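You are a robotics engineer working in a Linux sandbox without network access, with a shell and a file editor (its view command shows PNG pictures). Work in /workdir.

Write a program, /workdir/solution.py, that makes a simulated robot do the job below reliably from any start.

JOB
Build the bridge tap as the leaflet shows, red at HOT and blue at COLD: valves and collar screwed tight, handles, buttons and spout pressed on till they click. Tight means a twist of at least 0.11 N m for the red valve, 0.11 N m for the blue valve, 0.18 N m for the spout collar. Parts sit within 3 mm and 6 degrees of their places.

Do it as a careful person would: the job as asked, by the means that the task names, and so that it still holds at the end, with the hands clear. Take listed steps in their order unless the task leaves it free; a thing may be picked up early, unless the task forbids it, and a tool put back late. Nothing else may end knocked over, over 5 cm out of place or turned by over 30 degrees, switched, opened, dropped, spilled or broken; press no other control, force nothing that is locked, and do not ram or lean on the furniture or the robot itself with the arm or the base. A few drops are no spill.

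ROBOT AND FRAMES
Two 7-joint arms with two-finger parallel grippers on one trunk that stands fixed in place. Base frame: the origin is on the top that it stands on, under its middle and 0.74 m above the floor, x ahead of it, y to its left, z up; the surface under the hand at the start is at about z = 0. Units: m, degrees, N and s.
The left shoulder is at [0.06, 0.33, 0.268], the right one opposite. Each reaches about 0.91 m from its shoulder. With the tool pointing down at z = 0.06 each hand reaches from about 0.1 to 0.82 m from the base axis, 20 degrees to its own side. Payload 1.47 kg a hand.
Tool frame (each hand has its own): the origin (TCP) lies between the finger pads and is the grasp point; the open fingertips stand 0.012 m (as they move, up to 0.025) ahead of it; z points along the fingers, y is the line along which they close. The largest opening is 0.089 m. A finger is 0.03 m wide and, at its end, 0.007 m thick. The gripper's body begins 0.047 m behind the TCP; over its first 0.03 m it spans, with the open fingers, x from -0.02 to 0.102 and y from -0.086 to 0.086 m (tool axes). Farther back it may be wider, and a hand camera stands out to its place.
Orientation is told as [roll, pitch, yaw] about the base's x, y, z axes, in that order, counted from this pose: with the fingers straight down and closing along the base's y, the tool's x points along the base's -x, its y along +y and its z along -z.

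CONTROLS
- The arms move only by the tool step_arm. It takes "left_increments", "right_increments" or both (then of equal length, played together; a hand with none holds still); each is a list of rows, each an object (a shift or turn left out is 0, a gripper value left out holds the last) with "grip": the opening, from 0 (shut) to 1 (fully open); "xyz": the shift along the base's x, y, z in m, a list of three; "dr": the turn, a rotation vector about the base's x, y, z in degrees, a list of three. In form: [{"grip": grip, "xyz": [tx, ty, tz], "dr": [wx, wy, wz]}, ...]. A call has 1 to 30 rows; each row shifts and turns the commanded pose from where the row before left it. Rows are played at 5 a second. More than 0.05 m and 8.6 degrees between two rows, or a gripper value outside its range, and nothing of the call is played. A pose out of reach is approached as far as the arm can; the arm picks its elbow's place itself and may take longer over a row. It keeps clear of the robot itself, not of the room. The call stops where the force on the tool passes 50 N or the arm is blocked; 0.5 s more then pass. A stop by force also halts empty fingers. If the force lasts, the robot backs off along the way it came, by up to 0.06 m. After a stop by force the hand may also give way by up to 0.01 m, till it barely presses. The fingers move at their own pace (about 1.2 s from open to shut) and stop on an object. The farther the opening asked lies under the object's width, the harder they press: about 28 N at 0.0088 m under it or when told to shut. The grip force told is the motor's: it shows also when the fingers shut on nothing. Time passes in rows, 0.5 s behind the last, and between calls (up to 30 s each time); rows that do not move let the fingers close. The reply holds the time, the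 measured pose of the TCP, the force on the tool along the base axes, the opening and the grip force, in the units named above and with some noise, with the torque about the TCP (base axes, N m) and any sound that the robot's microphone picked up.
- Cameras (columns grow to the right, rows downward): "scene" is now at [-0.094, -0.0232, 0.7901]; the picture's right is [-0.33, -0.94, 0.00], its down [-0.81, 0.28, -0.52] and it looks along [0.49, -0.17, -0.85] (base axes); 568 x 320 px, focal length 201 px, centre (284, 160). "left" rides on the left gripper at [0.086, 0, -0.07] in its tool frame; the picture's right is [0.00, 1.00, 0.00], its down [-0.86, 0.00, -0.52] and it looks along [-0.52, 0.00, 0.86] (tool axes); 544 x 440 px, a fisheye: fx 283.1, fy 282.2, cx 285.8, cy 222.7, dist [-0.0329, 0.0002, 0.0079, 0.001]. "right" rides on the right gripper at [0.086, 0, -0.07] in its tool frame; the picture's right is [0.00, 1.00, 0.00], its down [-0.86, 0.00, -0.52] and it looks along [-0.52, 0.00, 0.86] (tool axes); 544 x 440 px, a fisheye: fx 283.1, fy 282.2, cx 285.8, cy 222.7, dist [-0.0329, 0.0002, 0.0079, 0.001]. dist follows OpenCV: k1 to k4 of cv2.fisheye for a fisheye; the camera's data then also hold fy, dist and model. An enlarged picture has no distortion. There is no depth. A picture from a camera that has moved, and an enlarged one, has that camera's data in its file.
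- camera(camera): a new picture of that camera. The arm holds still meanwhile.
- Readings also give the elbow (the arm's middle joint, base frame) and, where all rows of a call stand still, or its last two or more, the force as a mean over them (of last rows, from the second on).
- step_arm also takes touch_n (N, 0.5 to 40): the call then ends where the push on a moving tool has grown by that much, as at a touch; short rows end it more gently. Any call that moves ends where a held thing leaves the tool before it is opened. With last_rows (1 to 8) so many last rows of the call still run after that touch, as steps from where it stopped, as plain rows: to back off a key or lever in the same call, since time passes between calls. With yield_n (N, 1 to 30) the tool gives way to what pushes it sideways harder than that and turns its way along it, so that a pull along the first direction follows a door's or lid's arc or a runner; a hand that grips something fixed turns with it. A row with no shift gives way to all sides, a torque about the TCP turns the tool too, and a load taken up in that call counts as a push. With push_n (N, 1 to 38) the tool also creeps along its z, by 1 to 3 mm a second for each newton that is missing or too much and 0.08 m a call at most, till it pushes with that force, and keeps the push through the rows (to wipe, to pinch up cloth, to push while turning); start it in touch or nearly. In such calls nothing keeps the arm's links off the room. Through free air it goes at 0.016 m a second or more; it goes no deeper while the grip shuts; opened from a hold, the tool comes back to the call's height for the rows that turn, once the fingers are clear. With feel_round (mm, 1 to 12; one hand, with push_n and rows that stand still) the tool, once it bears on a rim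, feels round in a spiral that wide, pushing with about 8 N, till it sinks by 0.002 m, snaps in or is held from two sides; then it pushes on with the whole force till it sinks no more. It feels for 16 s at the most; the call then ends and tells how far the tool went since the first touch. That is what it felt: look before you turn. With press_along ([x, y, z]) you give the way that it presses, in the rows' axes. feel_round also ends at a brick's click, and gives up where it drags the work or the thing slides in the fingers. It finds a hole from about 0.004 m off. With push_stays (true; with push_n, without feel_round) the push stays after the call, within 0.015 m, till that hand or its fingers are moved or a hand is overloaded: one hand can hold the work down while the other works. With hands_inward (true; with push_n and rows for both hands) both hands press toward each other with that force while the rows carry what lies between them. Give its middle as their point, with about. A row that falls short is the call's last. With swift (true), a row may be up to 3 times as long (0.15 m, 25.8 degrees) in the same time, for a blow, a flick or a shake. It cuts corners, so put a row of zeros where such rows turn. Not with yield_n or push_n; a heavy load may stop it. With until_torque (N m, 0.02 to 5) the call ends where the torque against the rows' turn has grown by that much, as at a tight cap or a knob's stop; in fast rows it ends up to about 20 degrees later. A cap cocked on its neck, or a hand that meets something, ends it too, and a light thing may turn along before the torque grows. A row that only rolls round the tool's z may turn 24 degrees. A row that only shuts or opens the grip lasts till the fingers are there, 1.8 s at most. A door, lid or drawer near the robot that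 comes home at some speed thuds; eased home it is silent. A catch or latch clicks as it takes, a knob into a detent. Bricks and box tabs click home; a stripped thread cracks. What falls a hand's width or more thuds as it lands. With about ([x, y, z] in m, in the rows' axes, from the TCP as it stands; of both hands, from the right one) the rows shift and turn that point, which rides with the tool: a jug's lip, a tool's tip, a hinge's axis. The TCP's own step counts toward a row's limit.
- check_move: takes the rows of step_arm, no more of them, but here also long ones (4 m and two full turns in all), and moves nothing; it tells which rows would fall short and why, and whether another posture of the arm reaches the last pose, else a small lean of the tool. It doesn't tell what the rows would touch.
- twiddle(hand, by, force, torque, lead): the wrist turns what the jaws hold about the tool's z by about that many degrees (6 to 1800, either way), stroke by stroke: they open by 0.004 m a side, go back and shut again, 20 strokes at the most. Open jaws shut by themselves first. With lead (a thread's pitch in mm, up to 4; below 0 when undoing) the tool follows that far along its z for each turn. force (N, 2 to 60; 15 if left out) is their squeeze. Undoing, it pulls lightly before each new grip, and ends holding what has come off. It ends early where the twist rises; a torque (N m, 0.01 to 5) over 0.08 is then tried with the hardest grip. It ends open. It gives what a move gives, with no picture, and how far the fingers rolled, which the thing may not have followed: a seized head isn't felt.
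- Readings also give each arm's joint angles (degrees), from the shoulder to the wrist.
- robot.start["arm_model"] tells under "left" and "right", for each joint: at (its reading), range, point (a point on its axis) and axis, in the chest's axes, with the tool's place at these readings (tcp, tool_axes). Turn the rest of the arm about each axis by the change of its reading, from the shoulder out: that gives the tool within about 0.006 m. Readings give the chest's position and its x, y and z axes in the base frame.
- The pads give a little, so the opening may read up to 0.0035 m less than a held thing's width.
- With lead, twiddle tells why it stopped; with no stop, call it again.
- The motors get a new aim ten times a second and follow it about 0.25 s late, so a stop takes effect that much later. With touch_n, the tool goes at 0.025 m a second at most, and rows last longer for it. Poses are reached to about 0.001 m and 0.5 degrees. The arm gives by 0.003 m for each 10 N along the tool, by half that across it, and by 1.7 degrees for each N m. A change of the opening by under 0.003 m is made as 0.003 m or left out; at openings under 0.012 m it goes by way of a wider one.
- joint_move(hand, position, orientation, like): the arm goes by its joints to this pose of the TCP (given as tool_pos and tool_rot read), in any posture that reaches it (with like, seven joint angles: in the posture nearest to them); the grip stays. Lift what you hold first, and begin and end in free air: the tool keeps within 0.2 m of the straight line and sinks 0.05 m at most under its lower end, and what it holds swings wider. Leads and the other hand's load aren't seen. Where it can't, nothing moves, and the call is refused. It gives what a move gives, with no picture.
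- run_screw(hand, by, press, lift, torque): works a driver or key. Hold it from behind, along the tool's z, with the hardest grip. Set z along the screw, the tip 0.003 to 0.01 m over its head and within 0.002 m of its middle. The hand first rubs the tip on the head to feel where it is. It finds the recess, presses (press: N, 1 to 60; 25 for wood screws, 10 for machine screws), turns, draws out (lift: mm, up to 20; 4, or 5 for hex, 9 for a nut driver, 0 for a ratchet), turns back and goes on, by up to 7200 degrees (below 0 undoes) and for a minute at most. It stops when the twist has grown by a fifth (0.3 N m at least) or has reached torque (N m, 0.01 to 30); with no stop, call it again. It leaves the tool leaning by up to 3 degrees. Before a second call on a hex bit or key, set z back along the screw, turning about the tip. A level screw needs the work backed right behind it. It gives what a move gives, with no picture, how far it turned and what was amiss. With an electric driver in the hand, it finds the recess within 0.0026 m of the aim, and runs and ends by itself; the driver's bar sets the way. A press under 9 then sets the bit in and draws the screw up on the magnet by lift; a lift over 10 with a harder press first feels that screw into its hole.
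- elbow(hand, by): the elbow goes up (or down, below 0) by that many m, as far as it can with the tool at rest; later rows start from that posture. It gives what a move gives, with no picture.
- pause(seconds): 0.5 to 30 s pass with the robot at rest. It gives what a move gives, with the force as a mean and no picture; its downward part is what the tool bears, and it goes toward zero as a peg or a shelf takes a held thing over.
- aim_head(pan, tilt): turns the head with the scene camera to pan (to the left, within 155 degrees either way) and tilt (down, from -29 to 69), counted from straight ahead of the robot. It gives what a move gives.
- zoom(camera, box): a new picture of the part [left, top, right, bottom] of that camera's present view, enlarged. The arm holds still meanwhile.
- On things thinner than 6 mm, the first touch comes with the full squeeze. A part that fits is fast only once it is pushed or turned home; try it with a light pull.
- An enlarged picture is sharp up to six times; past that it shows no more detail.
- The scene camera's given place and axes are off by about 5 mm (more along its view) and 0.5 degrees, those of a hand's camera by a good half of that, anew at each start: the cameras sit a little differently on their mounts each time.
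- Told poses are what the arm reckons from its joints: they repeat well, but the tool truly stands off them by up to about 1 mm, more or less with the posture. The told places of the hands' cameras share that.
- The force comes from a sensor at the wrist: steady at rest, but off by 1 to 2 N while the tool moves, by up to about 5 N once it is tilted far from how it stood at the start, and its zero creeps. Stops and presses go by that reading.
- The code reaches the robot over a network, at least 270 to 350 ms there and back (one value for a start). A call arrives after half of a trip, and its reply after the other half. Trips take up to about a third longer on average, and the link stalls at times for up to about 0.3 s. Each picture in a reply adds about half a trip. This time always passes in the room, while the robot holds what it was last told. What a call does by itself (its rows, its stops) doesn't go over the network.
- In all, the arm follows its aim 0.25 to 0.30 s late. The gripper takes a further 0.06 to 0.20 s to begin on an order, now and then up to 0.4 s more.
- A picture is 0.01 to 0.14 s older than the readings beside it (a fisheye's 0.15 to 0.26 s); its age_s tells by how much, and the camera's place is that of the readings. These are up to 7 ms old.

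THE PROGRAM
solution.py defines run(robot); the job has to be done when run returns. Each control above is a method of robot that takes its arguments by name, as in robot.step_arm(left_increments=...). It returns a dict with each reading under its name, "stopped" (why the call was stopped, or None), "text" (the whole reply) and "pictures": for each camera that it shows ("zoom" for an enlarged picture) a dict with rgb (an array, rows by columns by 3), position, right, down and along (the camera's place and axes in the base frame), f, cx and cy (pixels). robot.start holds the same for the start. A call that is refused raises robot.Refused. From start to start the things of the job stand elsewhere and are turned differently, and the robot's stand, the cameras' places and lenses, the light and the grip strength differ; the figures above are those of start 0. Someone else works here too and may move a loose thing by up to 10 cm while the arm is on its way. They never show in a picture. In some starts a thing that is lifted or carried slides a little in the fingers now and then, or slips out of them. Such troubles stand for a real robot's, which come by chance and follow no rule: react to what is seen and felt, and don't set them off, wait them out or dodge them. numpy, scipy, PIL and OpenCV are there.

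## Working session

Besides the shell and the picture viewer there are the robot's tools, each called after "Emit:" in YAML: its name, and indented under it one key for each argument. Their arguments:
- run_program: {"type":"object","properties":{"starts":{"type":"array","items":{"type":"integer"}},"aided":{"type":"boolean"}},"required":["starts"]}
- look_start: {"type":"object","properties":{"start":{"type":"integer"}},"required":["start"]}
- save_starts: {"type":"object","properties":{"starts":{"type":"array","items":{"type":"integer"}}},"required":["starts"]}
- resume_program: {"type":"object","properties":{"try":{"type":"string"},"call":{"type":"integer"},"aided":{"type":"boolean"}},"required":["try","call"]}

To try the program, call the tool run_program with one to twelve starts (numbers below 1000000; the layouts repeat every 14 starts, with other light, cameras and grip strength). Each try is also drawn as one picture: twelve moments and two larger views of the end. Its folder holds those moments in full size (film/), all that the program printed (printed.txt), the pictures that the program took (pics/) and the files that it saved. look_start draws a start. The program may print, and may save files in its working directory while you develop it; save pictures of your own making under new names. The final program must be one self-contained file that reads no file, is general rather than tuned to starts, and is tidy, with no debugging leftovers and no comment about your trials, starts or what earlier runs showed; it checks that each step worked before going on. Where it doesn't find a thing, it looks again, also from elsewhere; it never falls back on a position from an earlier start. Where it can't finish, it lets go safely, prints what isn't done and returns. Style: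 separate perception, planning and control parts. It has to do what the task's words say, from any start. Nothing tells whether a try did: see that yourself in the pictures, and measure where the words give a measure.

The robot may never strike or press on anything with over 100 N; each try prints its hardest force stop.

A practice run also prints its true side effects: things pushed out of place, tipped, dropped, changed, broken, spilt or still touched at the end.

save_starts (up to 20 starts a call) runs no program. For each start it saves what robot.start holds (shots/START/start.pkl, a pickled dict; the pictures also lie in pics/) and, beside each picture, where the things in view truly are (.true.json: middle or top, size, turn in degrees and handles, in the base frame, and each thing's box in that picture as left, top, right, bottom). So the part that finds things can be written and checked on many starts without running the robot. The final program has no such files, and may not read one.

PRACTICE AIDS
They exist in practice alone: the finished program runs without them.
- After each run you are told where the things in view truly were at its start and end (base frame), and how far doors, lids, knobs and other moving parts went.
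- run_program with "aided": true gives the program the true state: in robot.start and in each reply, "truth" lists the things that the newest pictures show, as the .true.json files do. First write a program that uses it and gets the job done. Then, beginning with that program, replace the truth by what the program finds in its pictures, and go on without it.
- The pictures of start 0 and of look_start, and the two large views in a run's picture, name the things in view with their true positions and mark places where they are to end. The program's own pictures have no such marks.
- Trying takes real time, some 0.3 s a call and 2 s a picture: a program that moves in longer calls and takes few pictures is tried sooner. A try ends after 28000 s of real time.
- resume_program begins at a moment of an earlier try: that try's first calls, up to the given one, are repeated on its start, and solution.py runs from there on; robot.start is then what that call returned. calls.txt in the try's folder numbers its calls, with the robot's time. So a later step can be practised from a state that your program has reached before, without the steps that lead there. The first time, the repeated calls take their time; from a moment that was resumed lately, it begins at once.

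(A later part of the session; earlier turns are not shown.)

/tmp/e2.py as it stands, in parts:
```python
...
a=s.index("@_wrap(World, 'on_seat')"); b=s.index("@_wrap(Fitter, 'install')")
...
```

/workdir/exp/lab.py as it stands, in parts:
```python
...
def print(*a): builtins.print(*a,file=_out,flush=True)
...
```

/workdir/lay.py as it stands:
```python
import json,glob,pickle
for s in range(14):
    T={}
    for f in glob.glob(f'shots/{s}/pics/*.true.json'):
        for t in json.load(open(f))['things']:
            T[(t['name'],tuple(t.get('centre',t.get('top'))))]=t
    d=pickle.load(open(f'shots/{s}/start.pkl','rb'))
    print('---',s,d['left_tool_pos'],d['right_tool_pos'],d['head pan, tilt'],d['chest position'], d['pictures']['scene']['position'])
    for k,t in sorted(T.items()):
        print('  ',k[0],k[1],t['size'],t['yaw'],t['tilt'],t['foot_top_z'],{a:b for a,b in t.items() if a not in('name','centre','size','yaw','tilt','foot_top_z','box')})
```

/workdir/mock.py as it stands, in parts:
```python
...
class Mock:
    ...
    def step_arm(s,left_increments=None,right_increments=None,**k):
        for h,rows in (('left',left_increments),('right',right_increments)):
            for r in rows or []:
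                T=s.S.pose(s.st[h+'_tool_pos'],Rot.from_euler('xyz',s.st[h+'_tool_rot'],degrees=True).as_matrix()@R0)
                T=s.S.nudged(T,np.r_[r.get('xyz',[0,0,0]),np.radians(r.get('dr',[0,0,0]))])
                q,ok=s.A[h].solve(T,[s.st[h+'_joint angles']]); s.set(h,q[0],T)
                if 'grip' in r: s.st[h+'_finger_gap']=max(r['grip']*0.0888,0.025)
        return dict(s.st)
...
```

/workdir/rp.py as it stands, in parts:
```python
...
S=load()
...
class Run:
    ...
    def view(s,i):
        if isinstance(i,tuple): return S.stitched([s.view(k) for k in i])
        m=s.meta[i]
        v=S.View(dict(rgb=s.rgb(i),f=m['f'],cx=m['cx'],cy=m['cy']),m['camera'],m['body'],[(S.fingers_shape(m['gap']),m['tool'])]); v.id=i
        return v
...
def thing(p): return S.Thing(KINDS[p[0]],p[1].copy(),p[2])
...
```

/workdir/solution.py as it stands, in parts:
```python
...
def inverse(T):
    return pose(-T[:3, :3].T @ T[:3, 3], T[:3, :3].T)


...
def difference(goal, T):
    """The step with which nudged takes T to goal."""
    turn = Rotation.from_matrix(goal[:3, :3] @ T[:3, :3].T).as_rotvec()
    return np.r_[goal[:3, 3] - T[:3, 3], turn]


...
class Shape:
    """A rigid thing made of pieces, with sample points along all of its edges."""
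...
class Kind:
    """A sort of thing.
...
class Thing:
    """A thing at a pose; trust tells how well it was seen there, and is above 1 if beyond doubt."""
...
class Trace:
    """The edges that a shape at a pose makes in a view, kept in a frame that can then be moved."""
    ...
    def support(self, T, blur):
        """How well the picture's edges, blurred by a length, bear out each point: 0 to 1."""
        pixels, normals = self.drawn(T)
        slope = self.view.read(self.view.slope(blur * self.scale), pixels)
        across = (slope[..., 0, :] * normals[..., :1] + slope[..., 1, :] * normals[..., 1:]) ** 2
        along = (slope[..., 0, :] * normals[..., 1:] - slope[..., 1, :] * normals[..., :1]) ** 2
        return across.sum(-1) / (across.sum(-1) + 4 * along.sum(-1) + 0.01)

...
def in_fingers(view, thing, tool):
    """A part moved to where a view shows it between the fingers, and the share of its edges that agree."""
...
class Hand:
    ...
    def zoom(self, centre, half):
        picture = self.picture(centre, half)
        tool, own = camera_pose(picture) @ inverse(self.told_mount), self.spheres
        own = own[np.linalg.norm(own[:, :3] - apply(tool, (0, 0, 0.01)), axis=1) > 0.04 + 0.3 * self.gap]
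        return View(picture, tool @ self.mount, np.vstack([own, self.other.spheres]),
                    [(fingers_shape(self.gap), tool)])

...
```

View /workdir/m.png

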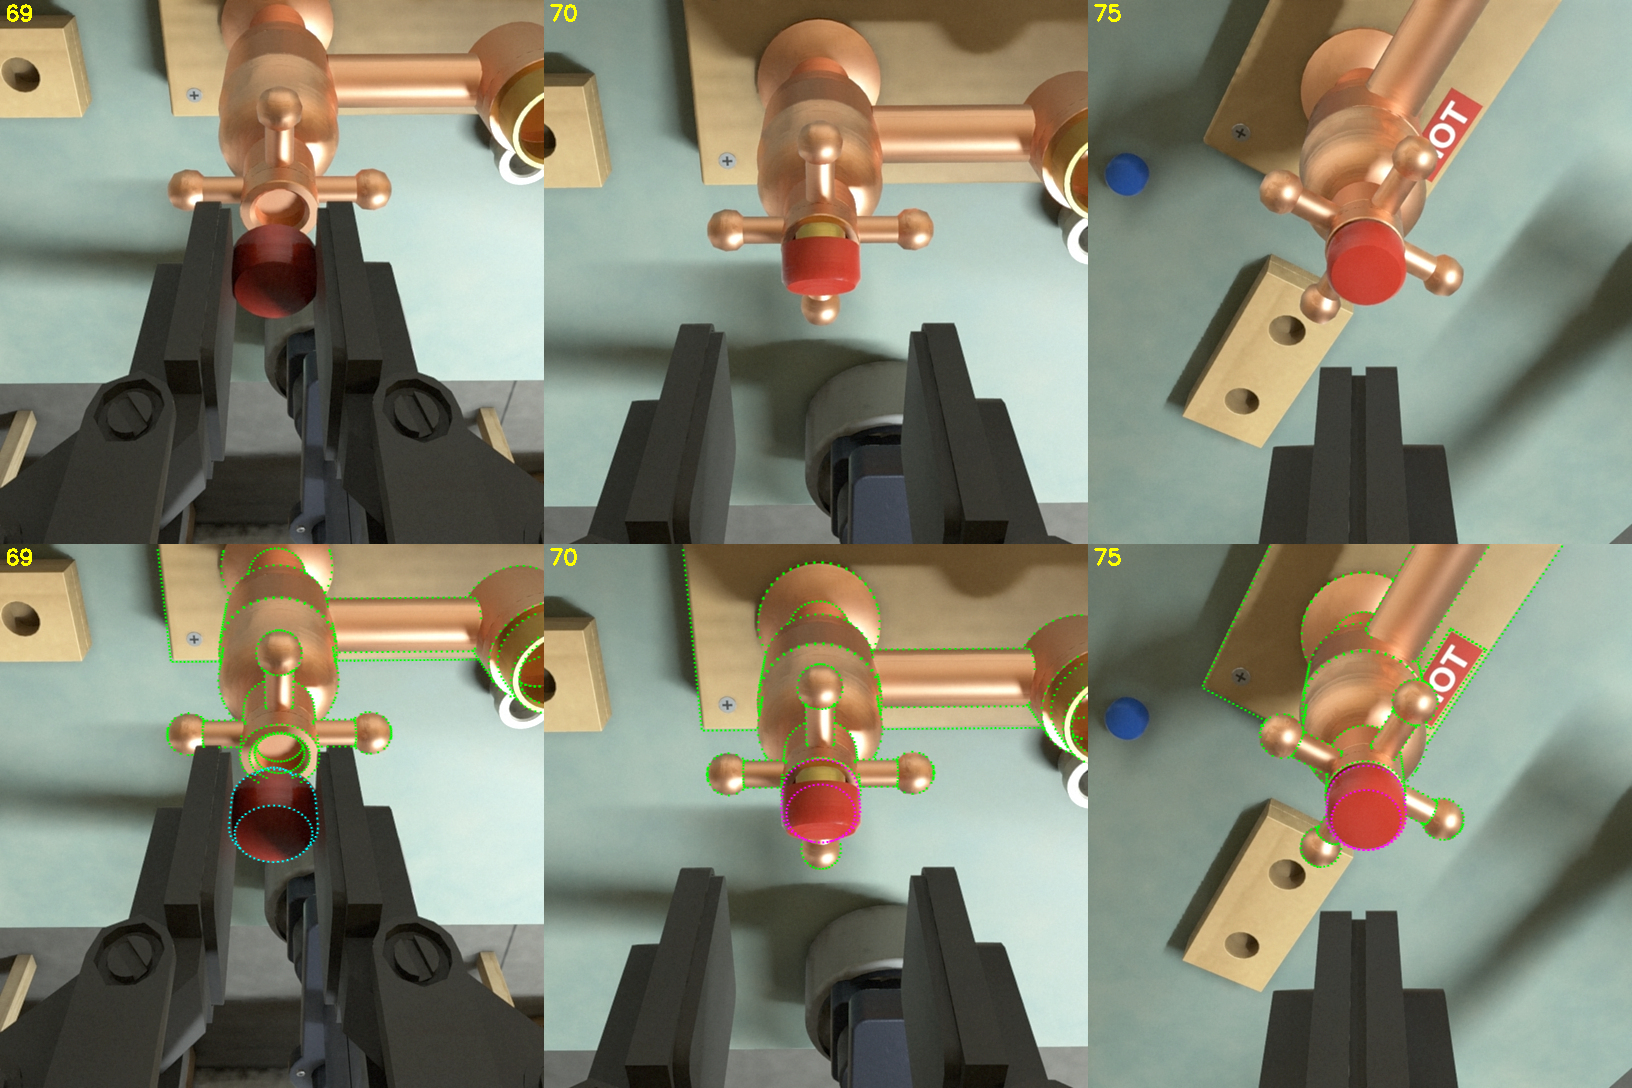

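```bash
cd /workdir && cat > held.py <<'EOF'
import re,sys,glob,collections
rows=collections.defaultdict(list)
for f in sorted(glob.glob('runs/%s_start*/out.txt'%sys.argv[1]),key=lambda f:int(re.search(r'start(\d+)',f)[1])):
    s=re.search(r'start(\d+)',f)[1]; cur=None
    for l in open(f):
        if '=====' in l: name=' '.join(l.split('=====')[1].split(' at ')[0].split(' call')[0].split()[-1:])
        m=re.search(r' plan .* (direct|RELAY) .* lean (\S+)',l)
        if m: cur=[s+m[1][0]+' '+m[2]]; rows[name].append(cur)
        m=re.search(r'held \d+ \[(\S+) (\S+) (\S+)\]\[(\S+) (\S+) (\S+)\] (\S+)',l)
        if m and cur is not None and len(cur)<4: cur.append('%5s %5s %5s %s'%(m[1],m[3],m[5],m[7][1:]))
for k in sys.argv[2:]:
    print('--',k)
    for r in rows[k]:
        if len(r)>1: print('%-10s'%r[0],' | '.join(r[1:]))
EOF
python3 held.py 026 button shroud collar bush
```

```text
-- button
0d 0/0      -3.1   1.8  -3.3 .74 |  -0.2   0.2  -0.1 .73 |  -0.5   0.5   0.0 .70
0d 0/0      -2.0   1.5  -0.3 .73 |  -0.2   0.1  -0.4 .75 |  -0.3   0.2  -0.3 .76
1d 15/15    -2.5   3.2  -3.2 .67 |  -0.4   0.2  -0.3 .62 |  -0.2   0.2  -0.2 .71
1d 0/0      -0.2   1.4  -0.4 .69 |  -0.1   0.1  -0.1 .70 |  -0.2   0.1  -0.2 .70
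2d 0/0       0.3   1.4  -0.6 .81 |  -0.1  -0.0  -0.7 .84 |  -0.4   0.5  -0.0 .81
2d 0/0      -4.8   2.4 -10.5 .40 |   5.4  -0.1  -6.7 .28 |   9.2   2.5   7.1 .43
2R 0/0       0.1   0.9   0.0 .63 |   0.0  -0.1  -0.4 .66
2d 0/0      -3.2   0.1   0.4 .36 |   9.7  -6.2   2.9 .44 |   1.5  -1.4  -0.6 .49
3d 0/0      -3.8   2.5  -3.6 .75 |  -0.3   0.3   0.2 .70 |  -0.1   0.1   0.2 .68
3d 0/0       0.0   1.4  -0.5 .78 |  -0.0  -0.1  -0.3 .77 |  -0.1   0.1   0.1 .79
4d 0/0      -2.2   0.7  -0.2 .66 |  -0.4   0.2  -0.4 .68 |  -1.1   0.9  -0.5 .65
4d 0/0      -1.3   1.4  -0.3 .67 |  -0.3   0.3  -0.2 .65 |  -0.1   0.1   0.0 .65
5d 0/0      -2.3   2.8  -0.3 .72 |  -0.5   0.4  -0.3 .80 |   0.0   0.0   0.1 .71
5d 0/0      -2.2   2.3  -0.1 .75 |  -0.5   0.6  -0.2 .76 |   0.0   0.0   0.2 .77
6d 0/0      -0.3   1.3  -0.9 .78 |  -0.3   0.2  -0.2 .77 |  -0.5   0.5  -0.2 .76
6d 0/0      -1.2   1.4  -2.7 .76 |  -0.1   0.2   0.7 .75 |  -0.1   0.2   0.6 .81
7d 0/0      -0.0   2.5  -1.1 .75 |   0.0   0.1   0.3 .65 |  -0.7   0.6  -0.1 .72
7d 15/15    -1.1   2.9  -2.6 .70 |   0.1  -0.0   0.2 .72 |   0.1  -0.1   0.1 .73
7d 0/0      -1.6   1.4  -0.4 .65 |  -1.3   1.2  -0.7 .70 |  -0.1   0.1   0.2 .67
10d 0/0     -0.6   0.7  -0.1 .68 |  -0.6   0.4  -0.0 .67 |  -0.3   0.3  -0.1 .71
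10d 0/0     -0.9   0.9  -0.2 .71 |  -1.0   1.0  -0.5 .74 |  -0.9   0.8  -0.5 .73
11d 0/0     -2.1   1.7  -0.4 .68 |  -0.3   0.4   0.2 .68 |  -0.1   0.0  -0.1 .69
11d 15/15   -2.4   2.5  -0.8 .69 |   0.3  -0.3   0.0 .66 |   0.2  -0.1   0.1 .66
-- shroud
0d 0/0      -1.8   0.3  -0.1 .81 |  -0.1   0.5   1.1 .89 |  -0.0   0.1   0.2 .86
0d 0/0      -0.5  -0.1  -0.6 .82 |   0.1  -0.1   0.1 .84 |  -0.1  -0.0  -0.1 .82
0d 0/0       0.1   0.3   0.0 .81 |   0.0   0.3   0.5 .82 |   0.0   0.1   0.2 .81
1d 15/15    -0.1  -0.6  -0.1 .92 |   0.1  -0.0   0.1 .93 |  -0.0   0.0   0.1 .88
1d 0/0      -0.4  -0.3  -0.5 .81 |   0.1  -0.1  -0.1 .76 |   0.1   0.0   0.2 .72
2d 0/0      -0.4   0.5   2.4 .78 |  -0.0   0.0  -0.2 .81 |  -0.0  -0.0  -0.2 .81
2d 0/0      -0.4  -0.7  -0.2 .83 |   0.1   0.1   0.1 .82 |  -0.0   0.0   0.1 .80
2d 15/15     2.0  -0.9  -0.1 .88 |   0.1  -0.0   0.2 .83 |   0.0  -0.0   0.1 .84
3d 0/0       0.6  -0.6  -0.8 .82 |   0.2  -0.2  -0.1 .85 |  -0.0  -0.0  -0.1 .82
3d 0/0       1.1  -0.3  -0.4 .85 |  -0.0   0.1   0.3 .84 |   0.0  -0.0  -0.0 .83
4d 30/30     1.0  -0.0   0.5 .72 |  -0.2   0.1   0.0 .73 |  -0.0   0.1   0.3 .78
4d 30/30     0.0  -0.1   0.1 .74 |  -0.0   0.0   0.5 .74 |  -0.0   0.0   0.1 .73
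5d 0/0      -0.2   0.3   0.3 .83 |   0.0   0.3   0.7 .85 |  -0.0   0.0   0.1 .83
5d 0/0      -0.7   0.6   0.0 .75 |  -0.3   0.6   1.0 .87 |  -0.0   0.1   0.2 .84
6d 15/15    -0.1  -0.5  -0.7 .75 |   0.0   0.1   0.2 .86 |   0.1   0.0   0.1 .85
6d 0/0      -0.7   0.2  -0.6 .82 |   0.2  -0.2  -0.0 .85 |   0.0   0.0   0.1 .80
7d 0/0       0.0   0.3   1.3 .86 |   0.3  -0.2  -0.1 .84 |  -0.0   0.0   0.0 .87
7d 0/0       0.5   0.1   1.1 .75 |  -0.3   0.5   0.5 .90 |   0.1   0.0   0.1 .89
7d 15/15     2.4  -0.2   1.2 .81 |  -0.9   0.3  -2.7 .67 |   0.9  -0.6   2.1 .62
10d 15/15   -0.9   0.4  -0.8 .87 |  -0.0   0.0   0.0 .84 |  -0.0   0.0  -0.0 .84
10d 0/0     -2.1   0.2  -0.4 .79 |  -0.1   0.2   0.2 .79 |  -0.0   0.1   0.2 .81
11d 0/0      0.7   0.1  -0.3 .81 |   0.0  -0.2  -0.4 .82 |   0.0  -0.0  -0.0 .83
11d 30/30    0.4  -0.5   0.9 .68 |   0.1  -0.1  -0.1 .70 |  -0.1  -0.1  -0.4 .72
11d 0/0     -0.3   0.3  -0.2 .82 |   0.1  -0.2  -0.7 .83 |   0.0  -0.1  -0.1 .84
-- collar
0d 0/0      -0.5   0.6   0.4 .95 |  -0.1   0.1  -0.1 .96 |  -0.0   0.0   0.0 .96
1d 0/0      -0.9   0.3   0.3 .96 |  -0.2   0.1  -0.1 .93 |   0.0  -0.0  -0.0 .90
3d 0/0       1.1  -0.1   0.1 .94 |  -0.0  -0.0   0.0 .89 |   0.0  -0.0   0.0 .91
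4d 0/0       0.4  -0.1   0.6 .89 |   0.0  -0.1  -0.4 .82 |   0.0   0.0   0.1 .82
5d 15/15    -1.2   0.0  -0.3 .86 |  -0.3   0.3   0.3 .86 |  -0.2   0.1  -0.1 .78
6d 0/0      -1.6   0.6   0.1 .89 |   0.2  -0.1   0.4 .91 |   0.1  -0.0   0.1 .88
7d 30/30     1.2   0.8  -0.4 .91 |  -0.1   0.2   0.3 .82 |  -0.0  -0.0   0.2 .74
11d 0/0      0.7   0.3   0.1 .96 |  -0.1   0.1  -0.1 .94 |   0.0  -0.0   0.0 .89
-- bush
0d 15/15    -3.3   2.7  -0.2 .87 |   0.2  -0.2  -0.1 .92 |   0.0  -0.0   0.0 .93
1d 0/0      -0.4   0.9   0.3 .83 |  -0.7   0.3  -0.8 .88 |  -0.0   0.0   0.0 .84
3d 0/0      -0.1   1.0  -0.8 .89 |   0.3  -0.2   0.1 .94 |   0.0  -0.0   0.0 .96
4d 0/0      -1.0   0.6  -0.0 .74 |  -0.6   0.5  -0.3 .82 |  -0.0   0.1   0.2 .80
5d 0/0      -0.2   1.4  -0.0 .85 |  -0.4   0.3  -0.2 .85 |   0.1  -0.1   0.0 .86
6d 15/15    -0.3   0.8  -0.4 .90 |  -0.4   0.3  -0.2 .92 |  -0.2   0.2  -0.1 .93
7d 0/0      -1.6   1.2  -0.2 .72 |   0.3  -0.2  -0.1 .88 |   0.1  -0.1   0.1 .89
11R 15/15   -0.4   1.1  -0.6 .83 |   0.0   0.0   0.1 .85
11d 0/0     -2.5   1.8  -0.5 .82 |   0.0  -0.1  -0.0 .89 |   0.1  -0.1   0.1 .88
```

```bash
cd /workdir && cat > t29.py <<'EOF'
from rp import *
def shapes(name):
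    L=S.Lathe
    if 'button' in name:
        for r,h,rt,hb in ((9.5,15.5,8.2,13.6),(9.25,15.5,8.0,13.6),(9.25,15.5,7.5,13.6),(9.25,15.0,8.0,13.6),(9.25,15.5,8.0,14.3),(9.0,15.5,7.8,13.6)):
            yield (r,h,rt,hb),S.Shape([L([(5.5,0),(5.5,5.6)]),L([(r,5.6),(r,hb),(rt,h)])])
    else:
        for r,ri,rc in ((15,9.3,10.5),(14.75,9.15,10.3),(14.75,9.3,10.5),(14.5,9.1,10.3)):
            yield (r,ri,rc),S.Shape([L([(12.6,0),(12.6,15.5),(r,15.5),(r,25)],[(ri,0),(ri,23.8),(rc,25)])])
name=sys.argv[1]; data=[]
for k in (0,1,3,4,5,6,7,10,11):
    r=Run('026_start%d'%k); last=None
    for e in r.events:
        if e['kind']=='held' and name in e['thing'][0]:
            if last is None or e['view']>last+1 and not any(a['kind']=='align' and a['view']==e['view'] for a in r.events): data.append((r.view(e['view']),thing(e['thing'])))
            last=e['view']
for p,sh in shapes(name):
    D=[]
    for v,t in data:
        kind=S.Kind('x',sh,0,t.kind.holds); tool=v.screens[0][1]; n=S.Thing(kind,t.place)
        for _ in range(3): n,share=S.in_fingers(v,n,tool)
        d=S.difference(S.inverse(tool)@n.place,S.inverse(tool)@t.place); D.append([d[0]*1000,d[2]*1000,np.degrees(d[4]),share,S.Trace(v,sh,n.place).support(n.place,0.0003).mean()])
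    print(p,len(D),np.round(np.mean(D,0),2),np.round(np.std(D,0),2),flush=True)
EOF
export OMP_NUM_THREADS=1 OPENBLAS_NUM_THREADS=1; (python3 t29.py button > /tmp/a.txt 2>&1 & python3 t29.py bush > /tmp/b.txt 2>&1; wait); cat /tmp/a.txt /tmp/b.txt; grep -h "picked gap" runs/026_start*/out.txt | awk '$4<0.0205 || ($4>0.0285&&$4<0.031) {printf "%s ", $4}'; python3 lay.py | grep -E "button|bush" | head -n 3 | cut -c1-150
cat > exp/rel.py <<'EOF'


def run(robot):
    def shot(tag):
        r = robot.zoom(camera='right', box=[130, 60, 440, 370])
    r = robot.start; print(r['right_tool_pos'], r['right_contact_force'], r['right_finger_gap'])
    r = robot.step_arm(right_increments=[{'grip': 0.4482}]); print(r['text'][:100], r.get('heard'))
    shot(1); robot.zoom(camera='scene', box=[184, 60, 384, 260])
EOF
cp exp/rel.py solution.py
```

```text
(9.5, 15.5, 8.2, 13.6) 19 [-1.79  2.01 -1.24  0.73  0.76] [1.2  0.79 1.07 0.04 0.04]
(9.25, 15.5, 8.0, 13.6) 19 [-0.36  0.51 -1.59  0.74  0.76] [1.29 0.93 0.93 0.05 0.04]
(9.25, 15.5, 7.5, 13.6) 19 [-0.35 -0.19 -3.92  0.63  0.66] [0.95 0.85 1.48 0.06 0.04]
(9.25, 15.0, 8.0, 13.6) 19 [ 0.2  -0.38 -1.01  0.62  0.66] [1.31 1.1  1.39 0.04 0.03]
(9.25, 15.5, 8.0, 14.3) 19 [-0.36  0.62 -1.19  0.66  0.67] [0.97 0.74 0.58 0.02 0.05]
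(9.0, 15.5, 7.8, 13.6) 19 [ 1.09 -0.98 -1.85  0.73  0.75] [1.3  1.04 0.78 0.06 0.05]
(15, 9.3, 10.5) 9 [-1.22  1.38 -0.34  0.84  0.6 ] [1.03 0.54 0.28 0.05 0.05]
(14.75, 9.15, 10.3) 9 [-0.37  0.43 -0.75  0.8   0.58] [1.18 0.57 0.42 0.05 0.04]
(14.75, 9.3, 10.5) 9 [-0.43  0.64 -0.35  0.81  0.59] [1.06 0.54 0.3  0.05 0.04]
(14.5, 9.1, 10.3) 9 [ 0.07 -0.06 -0.98  0.75  0.58] [1.27 0.67 0.3  0.04 0.04]
0.0188 0.0188 0.0287 0.0189 0.0189 0.0296 0.0188 0.0188 0.0189 0.0189 0.0301 0.0297 0.0188 0.02 0.0204 0.0196 0.0188 0.0188 0.0287 0.0189 0.0189 0.0295 0.0188 0.0188 0.03 0.0188 0.0188 0.0287 0.0187 0.0187 0.0187 0.03    blue index button (0.303, -0.062, 0.008) [0.019, 0.019, 0.016] 56.0 0 [0.0, 0.016] {}
   nylon bush (0.271, -0.341, 0.013) [0.03, 0.03, 0.025] -16.0 0 [0.0, 0.025] {}
   red index button (0.294, -0.117, 0.008) [0.019, 0.019, 0.016] -53.0 0 [0.0, 0.016] {}
```

Emit:
resume_program:
  try: "026_start3"
  call: 112

```text
start 3: the program ran to its end; ended at 199 s after 3 calls; force stops 0; side effects: none; picture: runs/027_start3/film.png
truly, at the start (base frame, m): valve shroud middle [0.39, -0.142, 0.016], turned -138.0 degrees; valve shroud middle [0.599, -0.341, 0.016], turned 57.0 degrees; nylon bush middle [0.421, -0.445, 0.013], turned -55.0 degrees; red valve middle [0.223, -0.179, 0.012], turned 111.0 degrees; cross handle middle [0.028, -0.208, 0.011], turned 84.0 degrees; red index button middle [0.314, -0.072, 0.008], turned -61.0 degrees; blue valve middle [0.141, -0.056, 0.012], turned 37.0 degrees; cross handle middle [0.171, 0.032, 0.011], turned 55.0 degrees; blue index button middle [0.213, -0.066, 0.008], turned 149.0 degrees; spout collar middle [0.52, -0.412, 0.013], turned -120.0 degrees; swan neck spout middle [0.618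, -0.562, 0.092], turned 23.0 degrees; leaflet middle [0.575, -0.031, 0.133], turned -28.0 degrees; valve block middle [0.133, -0.108, 0.01], turned -32.0 degrees
truly, at the end (base frame, m): valve shroud middle [0.39, -0.142, 0.016], turned -138.0 degrees; valve shroud middle [0.599, -0.341, 0.016], turned 57.0 degrees; nylon bush middle [0.421, -0.445, 0.013], turned -55.0 degrees; red valve middle [0.309, -0.558, 0.012], turned -28.0 degrees; cross handle middle [0.028, -0.208, 0.011], turned 84.0 degrees; red index button middle [0.314, -0.072, 0.008], turned -61.0 degrees; blue valve middle [0.141, -0.056, 0.012], turned 37.0 degrees; cross handle middle [0.171, 0.032, 0.011], turned 55.0 degrees; blue index button middle [0.213, -0.066, 0.008], turned 149.0 degrees; spout collar middle [0.52, -0.412, 0.013], turned -120.0 degrees; swan neck spout middle [0.618, -0.562, 0.092], turned 23.0 degrees; valve block middle [0.133, -0.108, 0.01], turned -32.0 degrees; leaflet middle [0.575, -0.031, 0.133], turned -28.0 degrees
[0.2739, -0.2154, 0.1373] [1.0, 1.5, -0.6] 0.0275
t: 197.3
left_tool_pos: [0.3337, 0.2818, 0.3998]
left_tool_rot: [0.0, 1.8, 169.9]
left_contact_force thud
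```

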